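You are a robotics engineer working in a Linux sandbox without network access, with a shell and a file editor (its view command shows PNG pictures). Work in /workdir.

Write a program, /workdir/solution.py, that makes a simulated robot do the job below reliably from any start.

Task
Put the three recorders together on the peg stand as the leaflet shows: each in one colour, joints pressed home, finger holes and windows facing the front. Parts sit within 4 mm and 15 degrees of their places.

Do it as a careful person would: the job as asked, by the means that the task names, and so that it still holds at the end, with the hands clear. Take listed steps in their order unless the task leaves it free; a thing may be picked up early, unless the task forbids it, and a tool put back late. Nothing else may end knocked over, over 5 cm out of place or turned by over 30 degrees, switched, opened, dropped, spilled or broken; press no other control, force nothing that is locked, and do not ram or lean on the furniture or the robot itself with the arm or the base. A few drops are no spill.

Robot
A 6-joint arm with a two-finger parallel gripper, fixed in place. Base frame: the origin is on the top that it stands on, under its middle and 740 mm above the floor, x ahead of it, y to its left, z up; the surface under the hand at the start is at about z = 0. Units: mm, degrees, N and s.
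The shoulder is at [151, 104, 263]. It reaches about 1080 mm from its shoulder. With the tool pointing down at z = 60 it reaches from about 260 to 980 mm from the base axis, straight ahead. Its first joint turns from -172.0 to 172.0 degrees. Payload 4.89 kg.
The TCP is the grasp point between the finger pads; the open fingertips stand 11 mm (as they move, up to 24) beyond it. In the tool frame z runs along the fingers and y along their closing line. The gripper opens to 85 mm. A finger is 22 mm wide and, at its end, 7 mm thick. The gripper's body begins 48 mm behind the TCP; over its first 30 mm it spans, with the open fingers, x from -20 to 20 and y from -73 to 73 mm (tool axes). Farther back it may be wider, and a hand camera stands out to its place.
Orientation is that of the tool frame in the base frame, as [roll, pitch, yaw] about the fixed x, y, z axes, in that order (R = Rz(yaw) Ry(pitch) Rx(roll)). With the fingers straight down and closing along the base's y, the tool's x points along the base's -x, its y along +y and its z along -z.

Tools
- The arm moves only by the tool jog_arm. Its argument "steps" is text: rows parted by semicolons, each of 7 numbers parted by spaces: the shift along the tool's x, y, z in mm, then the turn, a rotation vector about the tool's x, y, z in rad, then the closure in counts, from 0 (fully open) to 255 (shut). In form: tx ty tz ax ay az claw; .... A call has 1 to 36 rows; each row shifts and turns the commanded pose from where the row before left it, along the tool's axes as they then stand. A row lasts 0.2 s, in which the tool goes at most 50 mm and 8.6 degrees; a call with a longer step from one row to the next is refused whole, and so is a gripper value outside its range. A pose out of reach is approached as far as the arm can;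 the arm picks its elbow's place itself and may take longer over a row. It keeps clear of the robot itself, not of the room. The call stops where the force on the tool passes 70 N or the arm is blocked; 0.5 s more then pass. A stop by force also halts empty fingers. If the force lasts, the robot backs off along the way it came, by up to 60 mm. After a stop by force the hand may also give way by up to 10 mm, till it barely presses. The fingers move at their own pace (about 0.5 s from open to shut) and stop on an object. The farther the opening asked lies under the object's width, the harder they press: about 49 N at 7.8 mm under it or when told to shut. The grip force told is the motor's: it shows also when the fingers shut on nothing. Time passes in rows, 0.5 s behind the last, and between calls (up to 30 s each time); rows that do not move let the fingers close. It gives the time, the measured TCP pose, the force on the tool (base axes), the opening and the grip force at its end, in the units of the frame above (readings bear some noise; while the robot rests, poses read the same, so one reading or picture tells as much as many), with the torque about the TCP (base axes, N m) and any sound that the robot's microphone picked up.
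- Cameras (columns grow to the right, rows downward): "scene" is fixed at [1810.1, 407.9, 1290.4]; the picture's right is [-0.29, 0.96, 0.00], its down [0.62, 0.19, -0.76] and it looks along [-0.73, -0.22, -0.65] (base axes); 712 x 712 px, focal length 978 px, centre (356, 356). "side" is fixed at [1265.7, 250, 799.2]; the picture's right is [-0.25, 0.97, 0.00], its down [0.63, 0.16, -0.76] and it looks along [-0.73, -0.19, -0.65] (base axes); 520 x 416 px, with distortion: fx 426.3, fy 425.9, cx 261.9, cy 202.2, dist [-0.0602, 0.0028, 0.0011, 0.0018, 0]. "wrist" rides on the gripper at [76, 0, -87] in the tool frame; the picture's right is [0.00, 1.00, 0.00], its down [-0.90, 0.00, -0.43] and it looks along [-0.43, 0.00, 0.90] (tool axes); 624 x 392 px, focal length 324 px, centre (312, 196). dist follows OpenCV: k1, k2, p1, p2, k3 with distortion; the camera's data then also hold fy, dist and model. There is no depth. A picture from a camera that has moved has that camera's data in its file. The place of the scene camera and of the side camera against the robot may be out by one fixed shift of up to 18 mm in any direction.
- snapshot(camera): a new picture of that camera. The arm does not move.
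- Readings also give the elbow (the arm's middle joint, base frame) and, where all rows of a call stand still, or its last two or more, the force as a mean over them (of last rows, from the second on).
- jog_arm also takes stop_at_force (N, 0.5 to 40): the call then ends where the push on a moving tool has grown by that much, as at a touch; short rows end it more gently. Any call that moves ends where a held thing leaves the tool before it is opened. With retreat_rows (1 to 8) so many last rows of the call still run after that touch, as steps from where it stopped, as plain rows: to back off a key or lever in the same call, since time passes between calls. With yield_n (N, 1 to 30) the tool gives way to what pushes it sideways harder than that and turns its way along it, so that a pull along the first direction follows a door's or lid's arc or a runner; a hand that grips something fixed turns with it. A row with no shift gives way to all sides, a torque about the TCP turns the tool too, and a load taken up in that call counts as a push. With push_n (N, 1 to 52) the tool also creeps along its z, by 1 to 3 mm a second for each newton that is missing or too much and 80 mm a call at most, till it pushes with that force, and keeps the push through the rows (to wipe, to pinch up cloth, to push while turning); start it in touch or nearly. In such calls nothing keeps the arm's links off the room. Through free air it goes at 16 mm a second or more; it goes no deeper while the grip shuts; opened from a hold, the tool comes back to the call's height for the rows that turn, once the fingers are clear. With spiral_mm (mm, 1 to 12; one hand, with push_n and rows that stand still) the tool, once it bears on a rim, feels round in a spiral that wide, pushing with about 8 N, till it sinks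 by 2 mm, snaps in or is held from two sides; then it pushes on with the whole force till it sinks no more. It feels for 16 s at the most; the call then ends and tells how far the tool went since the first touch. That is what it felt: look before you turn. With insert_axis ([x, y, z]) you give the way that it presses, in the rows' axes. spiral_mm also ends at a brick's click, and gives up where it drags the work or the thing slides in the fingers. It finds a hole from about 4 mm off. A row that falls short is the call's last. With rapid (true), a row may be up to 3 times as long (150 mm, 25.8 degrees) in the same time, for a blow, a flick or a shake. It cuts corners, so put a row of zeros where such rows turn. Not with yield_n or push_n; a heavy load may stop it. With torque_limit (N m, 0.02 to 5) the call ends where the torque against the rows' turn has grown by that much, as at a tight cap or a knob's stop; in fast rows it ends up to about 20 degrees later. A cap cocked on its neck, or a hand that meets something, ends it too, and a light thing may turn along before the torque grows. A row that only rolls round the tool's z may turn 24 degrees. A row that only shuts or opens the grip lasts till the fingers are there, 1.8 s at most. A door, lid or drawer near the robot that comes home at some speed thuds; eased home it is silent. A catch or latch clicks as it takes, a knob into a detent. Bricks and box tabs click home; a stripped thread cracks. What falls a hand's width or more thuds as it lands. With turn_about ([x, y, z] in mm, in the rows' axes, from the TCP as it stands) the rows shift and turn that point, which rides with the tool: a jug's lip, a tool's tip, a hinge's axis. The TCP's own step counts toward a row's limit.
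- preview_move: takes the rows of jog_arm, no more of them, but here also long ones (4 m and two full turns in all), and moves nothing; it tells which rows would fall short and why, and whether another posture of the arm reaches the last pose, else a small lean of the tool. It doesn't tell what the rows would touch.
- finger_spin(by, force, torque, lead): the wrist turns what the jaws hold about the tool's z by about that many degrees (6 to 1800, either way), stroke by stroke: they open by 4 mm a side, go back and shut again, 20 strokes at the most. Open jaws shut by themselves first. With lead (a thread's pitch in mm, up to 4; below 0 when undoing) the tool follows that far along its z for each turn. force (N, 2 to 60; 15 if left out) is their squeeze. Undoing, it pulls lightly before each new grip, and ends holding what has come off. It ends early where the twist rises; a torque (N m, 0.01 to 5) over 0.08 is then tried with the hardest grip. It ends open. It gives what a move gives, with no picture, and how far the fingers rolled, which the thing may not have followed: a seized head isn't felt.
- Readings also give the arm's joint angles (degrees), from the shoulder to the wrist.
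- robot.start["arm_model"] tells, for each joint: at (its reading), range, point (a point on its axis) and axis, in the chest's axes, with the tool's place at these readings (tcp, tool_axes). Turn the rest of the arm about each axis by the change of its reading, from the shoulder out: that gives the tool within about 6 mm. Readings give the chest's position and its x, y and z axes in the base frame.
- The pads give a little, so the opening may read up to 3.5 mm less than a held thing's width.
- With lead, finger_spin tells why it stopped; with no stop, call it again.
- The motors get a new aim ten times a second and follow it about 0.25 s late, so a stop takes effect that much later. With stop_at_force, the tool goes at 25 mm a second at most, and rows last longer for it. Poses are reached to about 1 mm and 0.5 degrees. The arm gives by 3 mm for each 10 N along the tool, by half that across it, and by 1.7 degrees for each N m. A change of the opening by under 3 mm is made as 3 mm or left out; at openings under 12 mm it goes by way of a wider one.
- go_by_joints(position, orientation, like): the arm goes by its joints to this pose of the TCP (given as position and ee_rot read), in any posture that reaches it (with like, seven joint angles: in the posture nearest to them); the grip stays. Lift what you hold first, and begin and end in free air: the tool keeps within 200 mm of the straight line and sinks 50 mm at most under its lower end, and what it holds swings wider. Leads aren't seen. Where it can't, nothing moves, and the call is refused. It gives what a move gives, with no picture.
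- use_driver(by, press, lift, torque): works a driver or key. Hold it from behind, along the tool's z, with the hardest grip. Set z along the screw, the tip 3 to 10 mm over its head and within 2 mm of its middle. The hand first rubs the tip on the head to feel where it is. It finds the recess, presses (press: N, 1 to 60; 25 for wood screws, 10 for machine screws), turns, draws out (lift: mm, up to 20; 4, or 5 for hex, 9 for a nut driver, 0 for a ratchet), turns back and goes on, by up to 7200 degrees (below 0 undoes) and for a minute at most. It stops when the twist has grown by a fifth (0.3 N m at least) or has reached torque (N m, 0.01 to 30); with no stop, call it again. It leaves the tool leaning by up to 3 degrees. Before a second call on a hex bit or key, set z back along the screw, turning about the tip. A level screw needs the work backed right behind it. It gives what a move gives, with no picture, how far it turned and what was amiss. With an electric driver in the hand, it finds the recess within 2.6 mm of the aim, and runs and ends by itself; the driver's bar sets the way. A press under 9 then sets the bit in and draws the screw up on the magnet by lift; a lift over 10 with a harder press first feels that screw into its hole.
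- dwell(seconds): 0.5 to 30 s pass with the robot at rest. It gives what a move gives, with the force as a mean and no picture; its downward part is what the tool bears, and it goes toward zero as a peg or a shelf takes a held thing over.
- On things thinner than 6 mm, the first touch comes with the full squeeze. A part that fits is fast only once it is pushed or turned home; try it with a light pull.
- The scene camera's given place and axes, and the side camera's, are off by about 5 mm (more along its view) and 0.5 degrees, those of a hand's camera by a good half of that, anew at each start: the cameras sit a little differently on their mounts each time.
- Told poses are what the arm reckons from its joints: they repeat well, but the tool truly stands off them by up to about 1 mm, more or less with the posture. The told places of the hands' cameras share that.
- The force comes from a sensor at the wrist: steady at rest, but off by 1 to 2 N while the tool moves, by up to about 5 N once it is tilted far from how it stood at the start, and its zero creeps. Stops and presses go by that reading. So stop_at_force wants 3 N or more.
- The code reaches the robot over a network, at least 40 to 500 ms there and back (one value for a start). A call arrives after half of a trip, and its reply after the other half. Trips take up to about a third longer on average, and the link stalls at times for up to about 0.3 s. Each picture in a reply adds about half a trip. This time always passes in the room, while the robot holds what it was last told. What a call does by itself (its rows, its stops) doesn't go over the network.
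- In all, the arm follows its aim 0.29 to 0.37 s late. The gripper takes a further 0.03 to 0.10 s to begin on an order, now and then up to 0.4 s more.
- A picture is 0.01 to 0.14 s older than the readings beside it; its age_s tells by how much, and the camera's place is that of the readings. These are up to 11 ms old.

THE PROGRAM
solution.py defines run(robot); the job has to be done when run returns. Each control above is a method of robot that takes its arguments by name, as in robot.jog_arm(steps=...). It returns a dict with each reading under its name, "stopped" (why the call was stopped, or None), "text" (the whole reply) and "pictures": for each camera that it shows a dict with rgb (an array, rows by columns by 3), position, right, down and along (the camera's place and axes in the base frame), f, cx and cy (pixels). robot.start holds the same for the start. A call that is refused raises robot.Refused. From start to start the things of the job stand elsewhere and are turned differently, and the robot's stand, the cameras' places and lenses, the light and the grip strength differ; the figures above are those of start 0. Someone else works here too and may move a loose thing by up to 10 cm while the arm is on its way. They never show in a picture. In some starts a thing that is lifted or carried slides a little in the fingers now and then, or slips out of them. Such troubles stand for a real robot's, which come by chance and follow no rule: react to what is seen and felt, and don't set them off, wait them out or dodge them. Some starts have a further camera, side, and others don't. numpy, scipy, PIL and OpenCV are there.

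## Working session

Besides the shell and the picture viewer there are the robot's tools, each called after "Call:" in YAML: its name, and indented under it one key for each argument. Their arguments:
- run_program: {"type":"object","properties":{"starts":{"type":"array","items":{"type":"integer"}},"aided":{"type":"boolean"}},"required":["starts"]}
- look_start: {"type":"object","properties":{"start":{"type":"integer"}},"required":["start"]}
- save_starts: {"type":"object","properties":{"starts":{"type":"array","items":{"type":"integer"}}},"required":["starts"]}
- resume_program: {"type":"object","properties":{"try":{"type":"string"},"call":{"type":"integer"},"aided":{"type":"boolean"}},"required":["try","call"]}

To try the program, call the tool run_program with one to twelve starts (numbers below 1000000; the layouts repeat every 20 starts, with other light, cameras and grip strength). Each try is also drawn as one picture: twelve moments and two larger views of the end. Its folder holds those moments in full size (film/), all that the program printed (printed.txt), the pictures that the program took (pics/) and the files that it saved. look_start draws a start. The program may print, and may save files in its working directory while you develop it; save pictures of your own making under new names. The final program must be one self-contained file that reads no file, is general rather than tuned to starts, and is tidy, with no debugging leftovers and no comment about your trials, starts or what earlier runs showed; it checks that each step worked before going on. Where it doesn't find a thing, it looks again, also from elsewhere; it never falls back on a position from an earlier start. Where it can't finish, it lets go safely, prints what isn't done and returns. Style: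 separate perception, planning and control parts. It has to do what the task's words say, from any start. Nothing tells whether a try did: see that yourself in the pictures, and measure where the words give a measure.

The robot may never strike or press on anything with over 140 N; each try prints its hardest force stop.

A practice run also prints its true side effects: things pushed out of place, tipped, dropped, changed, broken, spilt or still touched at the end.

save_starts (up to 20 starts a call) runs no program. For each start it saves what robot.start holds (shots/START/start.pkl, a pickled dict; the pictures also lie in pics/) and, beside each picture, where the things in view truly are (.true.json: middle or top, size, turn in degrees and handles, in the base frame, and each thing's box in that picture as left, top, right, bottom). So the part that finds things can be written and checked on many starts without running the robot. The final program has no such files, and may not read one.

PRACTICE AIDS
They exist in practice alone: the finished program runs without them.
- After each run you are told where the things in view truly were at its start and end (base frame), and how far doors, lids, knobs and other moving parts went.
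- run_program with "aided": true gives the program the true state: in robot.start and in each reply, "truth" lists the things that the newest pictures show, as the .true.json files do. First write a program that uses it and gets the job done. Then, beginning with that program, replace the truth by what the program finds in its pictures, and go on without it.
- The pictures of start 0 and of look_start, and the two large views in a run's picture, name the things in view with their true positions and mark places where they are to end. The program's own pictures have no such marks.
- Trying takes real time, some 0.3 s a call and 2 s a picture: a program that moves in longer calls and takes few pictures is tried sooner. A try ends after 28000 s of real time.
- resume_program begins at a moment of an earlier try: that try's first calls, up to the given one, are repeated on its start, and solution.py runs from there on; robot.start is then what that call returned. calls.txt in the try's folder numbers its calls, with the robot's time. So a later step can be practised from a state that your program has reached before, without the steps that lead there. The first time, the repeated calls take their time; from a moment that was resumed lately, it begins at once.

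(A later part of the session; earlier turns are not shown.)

```bash
cd /workdir; cat dev/src/30* dev/src/32* dev/src/34*
```

```text
# ======================================================================================
# Perception
# ======================================================================================


def ramp(value, zero, one):
    return np.clip((value - zero) / (one - zero), 0.0, 1.0)


def sample(image, pixels, outside=0.0):
    """Bilinear samples of an image at an array of (column, row) places."""
    flat = np.asarray(pixels, np.float32).reshape(-1, 2)
    padded = np.zeros((-(-max(len(flat), 1) // 256) * 256, 2), np.float32)
    padded[:len(flat)] = flat
    values = cv2.remap(image, padded.reshape(-1, 256, 2), None, cv2.INTER_LINEAR,
                       borderMode=cv2.BORDER_CONSTANT, borderValue=(outside,) * 4)
    values = values.reshape((-1,) + image.shape[2:])[:len(flat)]
    return values.reshape(np.shape(pixels)[:-1] + image.shape[2:])


def fill_hull(mask, pixels, value=1):
    hull = cv2.convexHull(np.round(np.clip(pixels, -4000, 4000) * 8).astype(np.int32))
    cv2.fillConvexPoly(mask, hull, value, shift=3)


def chroma(rgb):
    """Log ratios red to green and green to blue, and the brightness."""
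    logs = np.log(np.asarray(rgb, np.float32) + 4.0)
    return logs[..., 0] - logs[..., 1], logs[..., 1] - logs[..., 2], np.max(rgb, -1)


def colour_maps(rgb):
    """For each colour, how well each pixel suits it (0 to 1). Ivory also lets pale wood pass."""
    a, b, light = chroma(cv2.GaussianBlur(rgb.astype(np.float32), (0, 0), 0.7))
    return {
        "red": ramp(a - 0.6 * np.abs(b), 0.37, 0.58) * ramp(light, 15, 35),
        "blue": ramp(-a - b, 0.18, 0.45) * ramp(-a, 0.02, 0.16) * ramp(-b, -0.05, 0.08)
        * ramp(light, 15, 35),
        "ivory": ramp(np.abs(a - 0.5 * b), 0.17, 0.1) * ramp(b, -0.12, -0.04) * ramp(b, 0.7, 0.55)
        * ramp(light, 40, 65),
        "brown": ramp(a - 0.6 * b, 0.02, 0.08) * ramp(a - 0.6 * b, 0.75, 0.55) * ramp(b, 0.0, 0.08)
        * ramp(light, 160, 125),
    }


class Mount:
    """How the wrist camera sits off its told place: a shift and a turn, in its own axes."""

    def __init__(self):
        self.error = np.zeros(6)
        self.correction = np.eye(4)

    def set_error(self, error):
        self.error = np.array(error)
        self.correction = make_pose(error[:3], rotation(error[3:]))


class View:
    """One picture of the wrist camera, with the pose and opening of the hand that took it."""

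    def __init__(self, picture, mount, tool, gap):
        self.rgb = picture["rgb"]
        self.mount, self.tool, self.gap = mount, tool, gap
        self.told = make_pose(picture["position"], np.column_stack(
            [picture["right"], picture["down"], picture["along"]]))
        self.focal = float(picture["f"])
        self.centre = np.array([picture["cx"], picture["cy"]]) - 0.5
        self.open = np.zeros(self.rgb.shape[:2], np.uint8)
        self.open[2:-2, 2:-2] = 1
        for low, high in hand_boxes(gap)[:8]:
            grow = np.array([3.0, 2.5, 3.0])
            fill_hull(self.open, self.project(apply(tool, box_corners(low - grow, high + grow))), 0)
        self.tint = colour_maps(self.rgb)
        self.dots = 0  # how many of the stand's dots it shows

    @property
    def pose(self):
        return self.told @ self.mount.correction

    @property
    def position(self):
        return self.pose[:3, 3]

    def project(self, points):
        pose = self.pose
        local = (np.asarray(points) - pose[:3, 3]) @ pose[:3, :3]
        return self.centre + self.focal * local[..., :2] / np.maximum(local[..., 2:], 5.0)

    def on_level(self, pixels, height):
        """Where the rays through these pixels meet a level plane."""
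        pose = self.pose
        rays = ((np.asarray(pixels) - self.centre) / self.focal) @ pose[:3, :2].T + pose[:3, 2]
        return pose[:3, 3] + rays * (height - pose[2, 3]) / np.minimum(rays[..., 2:], -0.05)

    def shows(self, points):
        """Which of the points are in the picture and not behind the fingers."""
        return sample(self.open, self.project(points)) > 0


# ---- The stand, by its three coloured dots ----


def dot_place(colour):
    return np.array([DOT_X, PEG_PITCH * (COLOURS.index(colour) - 1), STAND_SIZE[2]])


def stand_pose(values):
    return make_pose([values[0], values[1], 0.0], rotation(values[2] * UP))


def measure_dot(view, guess):
    """Colour and centre (pixels) of a round dot on a dark ground near this point, or None."""
    x, y = np.meshgrid(*[np.arange(-13.0, 13.1, 0.5)] * 2)
    offsets, radius = np.stack([x, y, 0.0 * x], -1), np.hypot(x, y)
    core, ring = radius < DOT_RADIUS - 2.5, (radius > DOT_RADIUS + 2.5) & (radius < 13.0)
    centre = guess
    for _ in range(3):
        if not view.shows(centre + offsets[ring]).all():
            return None
        patch = sample(view.rgb, view.project(centre + offsets)).astype(float)
        paint, ground = np.median(patch[core], 0), np.median(patch[ring], 0)
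        if paint.max() < ground.max() + 30.0:
            return None
        share = ramp((patch - ground) @ (paint - ground) / np.sum((paint - ground) ** 2), 0.3, 0.7)
        share *= radius < 13.0
        centre = centre + np.tensordot(share, offsets, 2) / share.sum()
    size = math.sqrt(share.sum() * 0.25 / math.pi)
    if abs(size - DOT_RADIUS) > 1.0 or np.abs(share - (radius < size)).sum() > 0.14 * share.sum():
        return None
    a, b, _ = chroma(paint)
    if chroma(ground)[0] > 0.2:
        return None
    return "red" if a > 0.35 else "blue" if a + b < -0.3 else "ivory", view.project(centre)


def find_dots(view):
    """All dots of the stand's kind that the picture shows: (colour, pixel) pairs."""
    light, dots = view.rgb.max(2), []
    for threshold in (70, 100, 135, 175):
        _, _, stats, centres = cv2.connectedComponentsWithStats((light > threshold) * view.open)
        places = view.on_level(centres[1:], STAND_SIZE[2])
        rays = places - view.position
        expected = (math.pi * (DOT_RADIUS * view.focal) ** 2 * np.abs(rays[:, 2])
                    / np.abs(rays @ view.pose[:3, 2]) ** 3)
        for i in np.flatnonzero(np.abs(np.log(stats[1:, cv2.CC_STAT_AREA] / expected)) < 0.45):
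            if expected[i] > 20 and all(np.hypot(*(centres[i + 1] - p)) > 4 for _, p in dots):
                dot = measure_dot(view, places[i])
                if dot:
                    dots.append(dot)
    return dots


def dots_of(stand, view, dots, tolerance):
    """Those of the dots that lie where a stand with this pose has them."""
    return [(colour, pixel) for colour, pixel in dots if np.linalg.norm(
        view.on_level(pixel, STAND_SIZE[2]) - apply(stand, dot_place(colour))) < tolerance]


def stand_from_dots(view, dots):
    """The stand's pose if at least two of its dots are rightly spaced, else None."""
    best, most = None, 0
    for (first, p), (second, q) in itertools.permutations(dots, 2):
        span = dot_place(second)[1] - dot_place(first)[1]
        a, b = view.on_level(np.array([p, q]), STAND_SIZE[2])
        if span > 0 and abs(np.linalg.norm(b - a) / span - 1.0) < 0.04:
            axes = rotation((heading(b - a) - 90.0) * UP)
            stand = make_pose((a + b - axes @ (dot_place(first) + dot_place(second))) / 2, axes)
            count = len(dots_of(stand, view, dots, 6.0))
            if count > most:
                best, most = stand, count
    return best


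class StandTracker:
    """Follows the stand, and calibrates the wrist camera from all the sightings of its dots."""

    def __init__(self, mount):
        self.mount = mount
        self.stays = []  # for each place where the stand has stood: its values and sightings
        self.pose = None

    def update(self, view):
        """Take in a picture; tells how many of the stand's dots it shows."""
        dots = find_dots(view)
        seen = stand_from_dots(view, dots)
        settled = sum(len(sightings) for _, sightings in self.stays) >= 5
        tolerance = 2.5 if settled else 16.0
        if seen is not None:
            dots = dots_of(seen, view, dots, 6.0)
            if self.pose is None or len(dots_of(self.pose, view, dots, tolerance)) < len(dots):
                self.stays.append((np.array([*seen[:2, 3], heading(seen[:3, 0])]), []))
        else:
            dots = [] if self.pose is None else dots_of(self.pose, view, dots, tolerance)
        if dots:
            self.stays[-1][1].append((view.told, np.array([dot_place(c) for c, _ in dots]),
                                      np.array([(p - view.centre) / view.focal for _, p in dots])))
            self._adjust()
        return len(dots)

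    def _adjust(self):
        def misfit(values):
            correction = make_pose(values[:3], rotation(values[3:6]))
            errors = [values[:7] / [3.0, 3.0, 3.0, 0.4, 0.4, 0.4, 0.6]]
            for (_, sightings), place in zip(self.stays, values[7:].reshape(-1, 3)):
                stand = shifted(stand_pose(place), values[6] * UP)
                for told, points, rays in sightings:
                    local = apply(invert(told @ correction) @ stand, points)
                    errors.append((local[:, :2] - rays * local[:, 2:]).ravel() / 0.35)
            return np.concatenate(errors)

        first = np.concatenate([self.mount.error, [0.0]] + [values for values, _ in self.stays])
        best = least_squares(misfit, first, loss="soft_l1", f_scale=2.0, max_nfev=12).x
        self.mount.set_error(best[:6])
        for (values, _), place in zip(self.stays, best[7:].reshape(-1, 3)):
            values[:] = place
        self.pose = stand_pose(self.stays[-1][0])


# ---- Poses of things, by fitting their outlines ----

# How far a fit may leave its first guess: shifts and turns along the axes of a given frame.
STANDING = np.array([20.0, 20.0, 0.4, 0.3, 0.3, 40.0])
LYING = np.array([2.0, 20.0, 20.0, 15.0, 3.0, 40.0])
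GRIPPED = np.array([4.0, 0.6, 8.0, 1.0, 6.0, 15.0])
SEATED = np.array([3.0, 3.0, 6.0, 1.0, 1.0, 10.0])


def outline(rings, pose, view, count):
    """Points of a model on its outline in a picture, and the outline's outward normals."""
    flat = view.project(apply(pose, rings)).astype(np.float32)
    starts, ends, hulls = [], [], []
    for i in range(len(rings) - 1):
        corners = cv2.convexHull(flat[i:i + 2].reshape(-1, 2), returnPoints=False).ravel()
        starts.append(corners + i * rings.shape[1])
        ends.append(np.concatenate([starts[-1][1:], starts[-1][:1]]))
        hulls.append(len(corners))
    starts, ends = np.concatenate(starts), np.concatenate(ends)
    flat, points = flat.reshape(-1, 2), rings.reshape(-1, 3)
    sides = flat[ends] - flat[starts]
    lengths = np.maximum(np.hypot(*sides.T), 1e-6)
    normals = sides[:, ::-1] * np.float32([1, -1]) / lengths[:, None]
    run = np.cumsum(lengths)
    marks = np.arange(0.0, run[-1] - 1e-3, max(1.5, 2 * np.ptp(flat, axis=0).sum() / count))
    side = np.searchsorted(run, marks)
    back = ((run[side] - marks) / lengths[side])[:, None]
    places = points[ends[side]] * (1 - back) + points[starts[side]] * back
    pixels = view.project(apply(pose, places)).astype(np.float32)
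    beyond = pixels @ normals.T - np.sum(normals * flat[starts], 1)
    outer = np.maximum.reduceat(beyond, np.cumsum([0] + hulls[:-1]), axis=1).min(1) > -0.03
    keep = outer & (sample(view.open, pixels) > 0)
    return places[keep], normals[side][keep].astype(float)


def find_edges(view, colour, pixels, normals, reach):
    """For each outline point: the way along its normal to the likeliest edge, and its weight."""
    steps = np.arange(-reach - 3.0, reach + 3.1, 0.5)
    places = pixels[:, None] + steps[:, None] * normals[:, None]
    shade = 20.0 * np.sqrt(sample(view.rgb, places).astype(np.float32) + 8.0)
    suits = sample(view.tint[colour], places)
    clear = ndimage.minimum_filter1d(sample(view.open, places), 7, axis=1)
    change = np.linalg.norm(ndimage.gaussian_filter1d(shade, 1.2, axis=1, order=1), axis=2)
    peak = change >= ndimage.maximum_filter1d(change, 7, axis=1)
    doubt = 0.3 if colour == "ivory" else 0.8
    weight = (peak * clear * change ** 2 / (change ** 2 + 12.0))[:, 6:-6]
    inside = (suits[:, :-12] + suits[:, 2:-10]) / 2
    weight = weight * inside * (1.0 - doubt * np.minimum(suits[:, 10:-2], suits[:, 12:]))
    best = np.argmax(weight * np.exp(-0.8 * (steps[6:-6] / reach) ** 2), 1)
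    rows = np.arange(len(pixels))
    before, at, after = (change[rows, best + k] for k in (5, 6, 7))
    fine = 0.25 * (after - before) / np.maximum(2 * at - before - after, 1e-3)
    return steps[best + 6] + np.clip(fine, -0.25, 0.25), weight[rows, best]


def hidden(points, eye, balls):
    """Which points lie behind one of the balls (rows of x, y, z, radius), seen from the eye."""
    if balls is None or not len(balls):
        return np.zeros(len(points), bool)
    rays, centres = points - eye, balls[:, :3] - eye
    along = unit(rays) @ centres.T
    covered = np.sum(centres ** 2, 1) - along ** 2 < (balls[:, 3] + 1.5) ** 2
    return np.any(covered & (along > 0) & (along < np.linalg.norm(rays, axis=1)[:, None]), 1)


def fit_outline(rings, colour, guess, views, freedom, frame=None, reaches=(8, 4, 2.5, 1.5),
                others=None):
    """The pose near the guess whose outline suits the pictures best, and a score from 0 to 1."""
    if frame is None:
        frame = make_pose(apply(guess, rings.reshape(-1, 3).mean(0) * UP), guess[:3, :3])
    freedom = np.append(freedom, 0.5)  # by so many pixels blur may swell the outline
    model, values, pose, score = invert(frame) @ guess, np.zeros(7), guess, 0.0
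    for reach in reaches:
        slopes, gaps, weights = [], [], []
        for view in views:
            camera = view.pose
            depth = (apply(pose, rings[:, 0]) - camera[:3, 3]) @ camera[:3, 2]
            if depth.min() < 30.0:
                continue
            points, normals = outline(rings, pose, view, 150)
            points = apply(pose, points)
            shown = ~hidden(points, camera[:3, 3], others)
            points, normals = points[shown], normals[shown]
            if len(points) < 15:
                continue
            scale = view.focal / depth.mean()
            gap, weight = find_edges(view, colour, view.project(points), normals,
                                     max(2, round(reach * scale)))
            local = apply(invert(camera), points)
            pull = np.column_stack([normals, -np.sum(normals * local[:, :2], 1) / local[:, 2]])
            pull = (pull * view.focal / local[:, 2:]) @ camera[:3, :3].T @ frame[:3, :3]
            arm = apply(invert(frame), points) - values[:3]
            noise = math.hypot(0.6, 0.35 * scale)
            swell = np.ones((len(points), 1))
            slopes.append(np.hstack([pull, np.radians(np.cross(arm, pull)), swell]) / noise)
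            gaps.append(gap / noise)
            weights.append(weight)
        if not slopes:
            return guess, 0.0
        slope, gap, weight = np.vstack(slopes), np.concatenate(gaps), np.concatenate(weights)
        step = np.zeros(7)
        for width in np.geomspace(1.5 * reach, max(1.0, reach / 4), 5):
            trust = 0.3 * weight / (1.0 + ((gap - slope @ step) / width) ** 2) ** 2
            step = np.linalg.solve(slope.T @ (slope * trust[:, None]) + np.diag(freedom ** -2.0),
                                   slope.T @ (trust * gap) - values / freedom ** 2)
        values += step
        pose = frame @ make_pose(values[:3], rotation(values[3:6])) @ model
        score = np.mean(ramp(weight, 0.1, 0.4) * ramp(np.abs(gap - slope @ step), 2.6, 1.4))
    return pose, float(score)


FRONT_ANGLES = np.arange(0.0, 360.0, 2.0)


def front_evidence(shape, pose, view, others=None):
    """For each turn about the bore: how dark the joint's marks then look, and how much shows."""
    heights = [mark[0] for mark in shape.marks]
    spare = max(mark[2] for mark in shape.marks) + 6.0
    z = np.arange(min(heights) - spare, max(heights) + spare, 1.0)
    normals = np.array([level(angle) for angle in FRONT_ANGLES])
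    radius = shape.radius_at(z)
    surface = apply(pose, radius[:, None, None] * normals + z[:, None, None] * UP)
    rays = view.position - surface
    distance = np.linalg.norm(rays, axis=2)
    facing = np.sum(rays * (normals @ pose[:3, :3].T), 2) / distance
    square = facing / np.maximum(facing.max(1, keepdims=True), 0.05)
    weight = (ramp(square, 0.45, 0.75) * ramp(facing, 0.15, 0.3) * facing
              * np.minimum(view.focal / distance, 2.0) ** 2 * view.shows(surface))
    weight[weight > 0] *= ~hidden(surface[weight > 0], view.position, others)
    if weight.sum() < 20.0:
        return np.zeros((2, len(FRONT_ANGLES)))
    pattern, near = np.zeros(weight.shape), np.zeros(weight.shape)
    for height, angle, tall, wide, is_round in shape.marks:
        along = np.abs(z - height)[:, None] + 0.0 * FRONT_ANGLES
        across = np.abs(np.radians(wrap(FRONT_ANGLES - angle))) * radius[:, None]
        beyond = (np.hypot(along, across) - wide if is_round
                  else np.maximum(along - tall, across - wide))
        pattern = np.maximum(pattern, ramp(beyond, 0.8, -0.8))
        near = np.maximum(near, beyond < 5.0)
    pixel = distance.mean() / view.focal
    blur = (pixel / max(facing.max(), 0.3), pixel / math.radians(2.0 * radius.mean()))
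    pattern = near * ndimage.gaussian_filter(pattern, blur, mode=("constant", "wrap"))

    def slide(image, mask):
        spectrum = np.fft.rfft(image, axis=1) * np.conj(np.fft.rfft(mask, axis=1))
        return np.fft.irfft(spectrum.sum(0), len(FRONT_ANGLES))

    light = sample(view.rgb, view.project(surface)).max(2).astype(float)
    dark = -np.log(light + 0.4 * np.median(light[weight > 0]) + 1.0)
    dark -= np.sum(weight * dark, 0) / (weight.sum(0) + 1e-6)  # shading and gloss run lengthwise
    area, marked = slide(weight, near) + 1e-3, slide(weight, pattern)
    return np.array([slide(weight * dark, pattern) - slide(weight * dark, near) * marked / area,
                     slide(weight, pattern ** 2) - marked ** 2 / area])


def front_merit(evidence):
    darkness, shown = evidence + np.zeros((2, len(FRONT_ANGLES)))
    return darkness / np.sqrt(np.abs(shown) + 2.0)


def read_front(evidence):
    """The turn that puts the marks on dark spots, or None where the evidence leaves it in doubt."""
    merit = front_merit(evidence)
    best = int(np.argmax(merit))
    rival = merit[np.abs(wrap(FRONT_ANGLES - FRONT_ANGLES[best])) > 22.0].max()
    if merit[best] < 2.0 or rival > 0.75 * merit[best]:
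        return None
    before, at, after = merit[best - 1], merit[best], merit[(best + 1) % len(merit)]
    return wrap(FRONT_ANGLES[best] + (after - before) / max(2 * at - before - after, 1e-9))
```

```bash
cd /workdir && cat dev/src/36* dev/src/38* dev/src/40*
```

```text
# ---- Rough places of things, where several pictures agree ----


@dataclass
class Grid:
    """A square of cells on the table; the first index runs along x."""

    centre: np.ndarray
    reach: float
    pitch: float

    def __post_init__(self):
        self.count = round(2 * self.reach / self.pitch) + 1
        self.corner = np.array(self.centre[:2]) - self.reach

    def place(self, cell, height):
        return np.append(self.corner + self.pitch * np.array(cell), height)

    def cells(self, points):
        return (points[..., :2] - self.corner) / self.pitch

    def offsets(self, reach, angle):
        """For a filter mask: each cell's offset from the middle, along and across a heading."""
        steps = np.arange(-round(reach / self.pitch), round(reach / self.pitch) + 1) * self.pitch
        return [np.abs(steps[:, None] * d[0] + steps * d[1])
                for d in (level(angle), level(angle + 90.0))]

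    def gather(self, view, image, height):
        """What an image of this view shows at each cell, at this height."""
        camera = invert(view.pose)
        lens = np.array([[view.focal, 0, view.centre[0]], [0, view.focal, view.centre[1]], [0, 0, 1]])
        warp = lens @ np.column_stack([self.pitch * camera[:3, 1], self.pitch * camera[:3, 0],
                                       apply(camera, self.place((0, 0), height))])
        seen = cv2.warpPerspective(image, warp, (self.count, self.count),
                                   flags=cv2.INTER_LINEAR | cv2.WARP_INVERSE_MAP)
        index = np.arange(self.count)
        seen[warp[2, 0] * index + warp[2, 1] * index[:, None] + warp[2, 2] < 30.0] = 0
        return seen


def contrast(image, inner, outer):
    """At each cell: the image's mean under one mask, less its mean under another."""
    return cv2.filter2D(image, -1, inner / inner.sum() - outer / outer.sum())


def peaks(images, count, least):
    """The highest separate peaks of a stack of images, as (which image, cell) pairs."""
    best, which = np.max(images, 0), np.argmax(images, 0)
    found = map(tuple, np.argwhere((best >= ndimage.maximum_filter(best, 7)) & (best > least)))
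    return [(which[cell], cell) for cell in sorted(found, key=lambda cell: -best[cell])[:count]]


def propose_boards(views, grid):
    votes = sum(grid.gather(view, np.dstack([view.tint["brown"] * view.open, view.open]),
                            BOARD_SIZE[2]) for view in views)
    share = votes[..., 0] / (votes[..., 1] + 0.7)
    angles, fits = range(0, 180, 6), []
    for angle in angles:
        along, across = grid.offsets(135.0, angle)
        beyond = np.maximum(along - BOARD_SIZE[0] / 2, across - BOARD_SIZE[1] / 2)
        fits.append(contrast(share, beyond < 0.0, (beyond > 4.0) & (beyond < 20.0)))
    return [make_pose(grid.place(cell, 0.0), rotation(angles[which] * UP))
            for which, cell in peaks(fits, 6, 0.12)]


def joint_colours(view):
    """Per pixel: how much it looks like a red, an ivory and a blue joint, and whether it is open."""
    smooth = cv2.GaussianBlur(view.rgb.astype(np.float32), (0, 0), 1.0)
    width = 2 * round(24.0 * view.focal / max(view.position[2] - 80.0, 150.0)) + 1
    pallor = cv2.morphologyEx(smooth[..., 2] + 20.0, cv2.MORPH_CLOSE, np.ones((5, 5)))
    around = cv2.morphologyEx(pallor, cv2.MORPH_OPEN, np.ones((width, width)))
    usual = cv2.medianBlur(view.rgb[..., 2], min(3 * width, 255)) + 20.0
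    ivory = view.tint["ivory"] * ramp(pallor / np.maximum(around, usual), 1.08, 1.3)
    stack = np.dstack([view.tint["red"], ivory, view.tint["blue"], np.ones_like(ivory)])
    return (stack * view.open[..., None]).astype(np.float32)


def propose_joints(views, grid, parts):
    """Rough poses of these joints, standing and lying, as (part, pose) pairs."""
    heights = np.array([15.0, 27.0, 43.0, 60.0, 80.0, 100.0, 120.0, 140.0, 160.0, 175.0])
    votes = np.zeros((len(heights), grid.count, grid.count, 4), np.float32)
    for view in views:
        colours = joint_colours(view)
        for layer, height in zip(votes, heights):
            layer += grid.gather(view, colours, height)
    radius = np.hypot(*grid.offsets(35.0, 0.0))
    ways = list(itertools.product((0, 1), range(0, 180, 10)))
    for part in parts:
        own, length = votes[..., COLOURS.index(part.colour)], part.shape.length
        share = own / (votes[..., 3] - 0.45 * (votes[..., :3].sum(-1) - own) + 0.7)
        column = share[heights < length + 8.0].mean(0)
        if length + 30.0 < heights[-1]:
            column -= 0.6 * share[heights > length + 30.0].mean(0)
        for _, cell in peaks([contrast(column, radius < 12.0, np.abs(radius - 30.0) < 5.0)], 5, 0.08):
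            yield part, make_pose(grid.place(cell, 0.0))
        fits = []
        for layer, angle in ways:
            along, across = grid.offsets(length / 2 + 25.0, angle)
            beyond = np.maximum(along - length / 2, across - 12.0)
            fits.append(contrast(share[layer] - 0.5 * share[4], ramp(beyond, 2.5, -2.5),
                                 (beyond > 6.0) & (beyond < 20.0)))
        for which, cell in peaks(fits, 3, 0.12):
            layer, angle = ways[which]
            for bore in (level(angle), -level(angle)):
                yield part, make_pose(grid.place(cell, heights[layer]) - 0.5 * length * bore,
                                      axes_from(bore, UP))


class FreeSpace:
    """The air over the table through which the camera has seen the bare top or a known thing."""

    def __init__(self, centre, views):
        self.grid = Grid(centre, 750.0, 10.0)
        self.heights = np.arange(0.0, CEILING, 20.0)
        self.free = np.zeros((len(self.heights), self.grid.count, self.grid.count), bool)
        self.top_votes = np.zeros((self.grid.count, self.grid.count, 2), np.float32)
        self.room = None
        around = np.array([centre + 175.0 * level(angle) for angle in range(0, 360, 5)])
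        colours = np.vstack([sample(view.rgb, view.project(around))[view.shows(around)]
                             for view in views])
        self.top_colour = np.median(chroma(colours), axis=1)

    def carve(self, view, known):
        """Take in a picture, with the point clouds of the things that have a model of their own."""
        a, b, light = chroma(cv2.GaussianBlur(view.rgb, (0, 0), 1.2))
        top = ((np.abs(a - self.top_colour[0]) < 0.09) & (np.abs(b - self.top_colour[1] - 0.03) < 0.15)
               & (light > 0.35 * self.top_colour[2])) * view.open
        self.top_votes += self.grid.gather(view, np.dstack([top, view.open]), 0.0)
        things = np.zeros_like(top)
        for points in known:
            if np.min((points - view.position) @ view.pose[:3, 2]) > 30.0:
                fill_hull(things, view.project(points))
        plain = cv2.medianBlur(top | cv2.dilate(things, np.ones((9, 9))), 5) * view.open
        inside = cv2.distanceTransform(plain, cv2.DIST_L2, 3)
        for layer, height in zip(self.free, self.heights):
            cell_size = self.grid.pitch * view.focal / max(view.position[2] - height, 30.0)
            layer |= self.grid.gather(view, inside, height) > 0.6 * cell_size
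        self.room = None

    def clearance(self, points):
        """How far each point is from anything that may be there; negative inside of it."""
        if self.room is None:
            solid = np.pad(~(self.free | self.free[0]), ((0, 6), (0, 0), (0, 0)))
            size = (20.0, self.grid.pitch, self.grid.pitch)
            self.room = (ndimage.distance_transform_edt(~solid, size)
                         - ndimage.distance_transform_edt(solid, size))
        cells = np.column_stack([points[:, 2] / 20.0, self.grid.cells(points)])
        return ndimage.map_coordinates(self.room, cells.T, order=1, mode="nearest")

    def bare_places(self, margin):
        """Points on the table's top with at least this much bare top all round."""
        bare = self.top_votes[..., 0] > np.maximum(0.3 * self.top_votes[..., 1], 2.5)
        roomy = ndimage.distance_transform_edt(bare) * self.grid.pitch > margin
        return [self.grid.place(3 * cell, 0.0) for cell in np.argwhere(roomy[::3, ::3])]


# ---- Everything that is known of the table ----


def gaps_between(first, second):
    """For two sets of balls: the gap between each pair."""
    return cdist(first[:, :3], second[:, :3]) - first[:, 3:] - second[:, 3]


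def post_balls(place, top, radius):
    return np.array([(place[0], place[1], z, radius) for z in np.arange(top - radius, 10.0, -5.0)])


class Scene:
    """The stand, the drying boards, the nine joints and the free space between them."""

    def __init__(self):
        self.mount = Mount()
        self.stand = StandTracker(self.mount)
        self.parts = [Part(shape, colour) for shape in SHAPES for colour in COLOURS]
        self.boards = []
        self.space = None
        self.views = []  # the pictures since anything last moved

    def missing(self):
        return [part for part in self.parts if part.pose is None]

    def below(self, part):
        """The joints of the same recorder that go under this one."""
        return [other for other in self.parts
                if other.colour == part.colour and other.shape.home < part.shape.home]

    def seat(self, part):
        return self.stand.pose @ make_pose([PEG_X, dot_place(part.colour)[1], part.shape.home])

    def slabs(self):
        stand = [] if self.stand.pose is None else [(self.stand.pose, STAND_SIZE)]
        return [(board, BOARD_SIZE) for board in self.boards] + stand

    def ground(self, points, margin=0.0):
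        """The height of the table, board or stand under each point."""
        height = np.zeros(np.shape(points)[:-1])
        for pose, size in self.slabs():
            over = np.all(np.abs(apply(invert(pose), points)[..., :2]) < size[:2] / 2 + margin, -1)
            height = np.maximum(height, over * size[2])
        return height

    def pins(self):
        return [apply(board, (x, y, 0.0)) for board in self.boards for x, y in BOARD_PINS]

    def joint_balls(self, *left_out):
        return np.vstack([np.zeros((0, 4))] + [part.shape.balls(part.pose) for part in self.parts
                                               if part.pose is not None and part not in left_out])

    def obstacles(self, *left_out):
        """Balls that fill the joints, the boards' pins and the stand's pegs."""
        posts = [post_balls(pin, PIN_TOP, PIN_RADIUS) for pin in self.pins()]
        if self.stand.pose is not None:
            posts += [post_balls(self.seat(part)[:3, 3], PEG_TOP, PEG_RADIUS)
                      for part in self.parts if part.shape is FOOT]
        return np.vstack([self.joint_balls(*left_out)] + posts)

    def clearance(self, balls):
        """How far each ball is from air that has not been seen to be free."""
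        if self.space is None:
            return balls[:, 2] - CEILING - balls[:, 3]
        return self.space.clearance(balls[:, :3]) - balls[:, 3]

    def take_in(self, view):
        """Note a new picture and follow the stand in it."""
        before = self.stand.pose
        view.dots = self.stand.update(view)
        if before is not None:
            for part in self.parts:
                if part.mounted:
                    part.pose = self.stand.pose @ invert(before) @ part.pose
        self.views = self.views[-23:] + [view]

    def carve(self, view):
        known = [apply(pose, slab(size).reshape(-1, 3)) for pose, size in self.slabs()]
        known += [apply(part.pose, part.shape.rings.reshape(-1, 3)) for part in self.parts
                  if part.pose is not None]
        known += [pin + box_corners((-3, -3, 0), (3, 3, PIN_TOP)) for pin in self.pins()]
        known += [apply(self.seat(part), box_corners((-4, -4, 0), (4, 4, FOOT.travel)))
                  for part in self.parts if part.shape is FOOT]
        self.space.carve(view, known)

    def views_of(self, point, count):
        """The nearest of the current pictures that show this point."""
        showing = [view for view in self.views if view.shows(point)]
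        return sorted(showing, key=lambda view: np.linalg.norm(view.position - point))[:count]

    def find_boards(self, centre, reach):
        """Look for drying boards in the current pictures; a new fit takes an older one's place."""
        fits = []
        for guess in propose_boards(self.views, Grid(centre, reach, 5.0)):
            views = self.views_of(guess[:3, 3], 6)
            if len(views) >= 2:
                fits.append(fit_outline(slab(BOARD_SIZE), "brown", guess, views, STANDING,
                                        reaches=(12, 6, 3, 2), others=self.joint_balls()))
        found = [pose for pose, score in sorted(fits, key=lambda fit: -fit[1]) if score > 0.3]
        older, self.boards = self.boards, []
        for pose in found + older:
            if all(separation(pose, other)[0] > BOARD_SIZE[0] for other, _ in self.slabs()):
                self.boards.append(pose)

    def fit_loose(self, part, guess, views, reaches):
        """Fit a joint that stands or lies on the table, on a board or on the stand."""
        middle = apply(guess, 0.5 * part.shape.length * UP)
        if abs(guess[2, 2]) > 0.9:
            guess = shifted(guess, (self.ground(middle) + part.shape.length / 2 - middle[2]) * UP)
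            freedom, frame = STANDING, None
        else:
            freedom, frame = LYING, make_pose(middle, axes_from(guess[:3, 2], UP))
        return fit_outline(part.shape.rings, part.colour, guess, views, freedom, frame, reaches,
                           self.joint_balls(part))

    def _judge(self, part, guess, thorough):
        """The fitted pose near a guess, and a score that is zero for one that cannot be."""
        views = self.views_of(apply(guess, 0.5 * part.shape.length * UP), 7 if thorough else 4)
        overlap = gaps_between(part.shape.balls(guess), self.joint_balls(part))
        if len(views) < 3 or np.min(overlap, initial=0.0) < -14.0:
            return guess, 0.0
        turns = (0, 90, 180, 270) if thorough and part.shape is HEAD else (0,)
        reaches = (6, 4, 3, 2) if thorough else (8, 4, 2)
        return max((self.fit_loose(part, spun(guess, turn), views, reaches) for turn in turns),
                   key=lambda fit: fit[1])

    def find_joints(self, centres):
        """Look round these places for all the missing joints; the best fits are settled first."""
        missing, pins = self.missing(), self.pins()
        guesses = [(part, make_pose(pin)) for part in missing for pin in pins]
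        for centre in centres:
            guesses += propose_joints(self.views_of(centre, 10), Grid(centre, 300.0, 5.0), missing)
        trials = [(part, *self._judge(part, guess, False)) for part, guess in guesses]
        trials = sorted((trial for trial in trials if trial[2] > 0.4), key=lambda t: -t[2])
        for least in (0.85, 0.76, 0.66):
            for i, (part, guess, score) in enumerate(trials):
                if part.pose is None and score > least - 0.25:
                    pose, score = self._judge(part, guess, True)
                    trials[i] = (part, pose, score)
                    if score > least:
                        part.pose = pose
        for part in missing:
            if part.pose is not None:
                views = self.views_of(part.middle, 10)
                part.pose, _ = self.fit_loose(part, part.pose, views[:7], (2, 1.5))
                for view in views:
                    self.sight(part, view)

    def sight(self, part, view):
        """Where one picture shows a loose joint, or None. Also gathers evidence for its front."""
        pose, score = self.fit_loose(part, part.pose, [view], (4, 2, 1.5))
        if score < 0.45 or separation(pose, part.pose)[0] > 4.0:
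            return None
        if part.upright:
            square = make_pose(pose[:3, 3])
            part.evidence = part.evidence + front_evidence(part.shape, square, view,
                                                           self.joint_balls(part))
            front = read_front(part.evidence)
            part.front_known = front is not None
            if part.front_known:
                pose = spun(square, front)
                part.pose = make_pose(part.pose[:3, 3], pose[:3, :3])
        return pose

    def sight_mounted(self, part, view):
        """Where one picture shows a joint on the stand, or None; and its turn off the front."""
        others = self.joint_balls(part)
        pose, score = fit_outline(part.shape.rings, part.colour, self.seat(part), [view], SEATED,
                                  reaches=(4, 2, 1.5), others=others)
        square = make_pose(pose[:3, 3], self.stand.pose[:3, :3])
        turn = read_front(front_evidence(part.shape, square, view, others))
        return (pose, turn) if score > 0.4 else (None, None)

    def sight_held(self, hold, view):
        """Update how the joint sits in the fingers; tells whether the picture shows it there."""
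        part = hold.part
        pose, score = fit_outline(part.shape.rings, part.colour, view.tool @ hold.offset, [view],
                                  GRIPPED, view.tool, reaches=(4, 2.5, 1.5, 1))
        if score > 0.4:
            hold.offset = invert(view.tool) @ pose
        return score > 0.4


# ======================================================================================
# Planning
# ======================================================================================


class Kinematics:
    """Closed-form kinematics of the arm in its elbow-up posture, from the robot's own model."""

    MOVING = [0, 1, 3, 4, 5, 6]

    def __init__(self, start):
        model = start["arm_model"]
        point = np.array(model["point"], float)[self.MOVING]
        axis = np.array(model["axis"], float)[self.MOVING]
        tcp = np.array(model["tcp"], float)
        self.shoulder = point[0] + start["chest position"]
        self.upper = np.linalg.norm(np.cross(point[2] - point[1], axis[1]))
        self.fore = np.linalg.norm(np.cross(point[3] - point[2], axis[1]))
        self.side = (point[4] - point[0]) @ axis[1]
        self.wrist = abs((point[5] - point[4]) @ axis[4])
        self.tool = (tcp - point[4]) @ axis[5]
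        limits = np.array(model["range"], float)[self.MOVING]
        self.low = np.maximum(limits[:, 0], [-109, -95, 8, -65, 18, -180])
        self.high = np.minimum(limits[:, 1], [60, 115, 158, 235, 162, 180])

    def joints(self, pose, spare=8.0):
        """Joint angles that reach the pose with this much to spare at the limits, or None."""
        z = pose[:3, 2]
        hub = pose[:3, 3] - self.tool * z - self.shoulder
        radius = math.hypot(hub[0], hub[1])
        if radius < self.side + 40.0:
            return None
        pan = heading(hub) - math.degrees(math.asin(self.side / radius))
        out, across = level(pan), level(pan + 90.0)
        link = unit(np.cross(z, across))
        a, b = (hub - self.wrist * link) @ out, hub[2] - self.wrist * link[2]
        cosine = (a * a + b * b - self.upper ** 2 - self.fore ** 2) / (2 * self.upper * self.fore)
        if abs(cosine) > 1.0:
            return None
        elbow = math.acos(cosine)
        lift = math.atan2(a, b) - math.atan2(self.fore * math.sin(elbow),
                                             self.upper + self.fore * cosine)
        pitch = math.degrees(lift + elbow - math.atan2(-link[2], link @ out))
        roll = math.degrees(math.atan2(link @ pose[:3, 1], -link @ pose[:3, 0]))
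        joints = np.array([pan, math.degrees(lift), math.degrees(elbow), wrap(pitch - 100) + 100,
                           angle_between(z, across), roll])
        off_post = joints[1] - 0.75 * pan + 49.0  # the elbow swings back toward the robot's post
        return joints if min(*(joints - self.low), *(self.high - joints), off_post) > spare else None

    def chain(self, joints):
        """The tool's pose, and the places of elbow, forearm's end and both wrist joints."""
        lift, elbow, pitch, swing = np.radians(joints[1:5])
        out, across = level(joints[0]), level(joints[0] + 90.0)
        knee = self.shoulder + self.upper * (math.sin(lift) * out + math.cos(lift) * UP)
        end = knee + self.fore * (math.sin(lift + elbow) * out + math.cos(lift + elbow) * UP)
        link = math.cos(lift + elbow - pitch) * out - math.sin(lift + elbow - pitch) * UP
        hub = end + self.side * across + self.wrist * link
        z = math.cos(swing) * across - math.sin(swing) * np.cross(link, across)
        pose = spun(make_pose(hub + self.tool * z, axes_from(z, -link)), joints[5])
        return pose, np.array([knee, end, end + self.side * across, hub])

    def link_balls(self, joints):
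        """Balls that fill the arm from the middle of its upper link to its wrist."""
        tool, (knee, end, bend, hub) = self.chain(joints)
        beside = bend - end
        links = [((self.shoulder + knee) / 2 + beside, knee + beside, 0.0, 60.0),
                 (knee, end, 0.0, 50.0), (end, bend, 15.0, 58.0), (bend, hub, 10.0, 52.0),
                 (hub, hub + 50.0 * tool[:3, 2], 10.0, 50.0)]
        return np.array([(*centre, radius) for first, last, overhang, radius in links
                         for centre in np.linspace(first - overhang * unit(last - first), last,
                                                   2 + int(np.linalg.norm(last - first) / 40))])

    def bearing(self, point):
        return heading(point - self.shoulder)

    def around(self, azimuth, radius, height):
        """A point in cylinder coordinates about the arm's first joint."""
        return np.append(self.shoulder[:2], height) + radius * level(azimuth)

    def within_reach(self, pose):
        """The pose, leant outward and drawn inward as far as the arm needs, or None."""
        out = level(self.bearing(pose[:3, 3]))
        for amount in range(0, 25, 3):
            tried = make_pose(pose[:3, 3] - 4.0 * amount * out,
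                              rotation(amount * np.cross(out, UP)) @ pose[:3, :3])
            if self.joints(tried) is not None:
                return tried
        return None

    def sweep(self, first, last):
        """Poses on the straight way in joint space between two sets of joint angles."""
        change = np.abs(last - first)
        count = max(1, math.ceil(max(change[:3].sum() / 3.0, change[3:].max() / 6.0)))
        return [self.chain(first + (last - first) * (i + 1) / count)[0] for i in range(count)]
```

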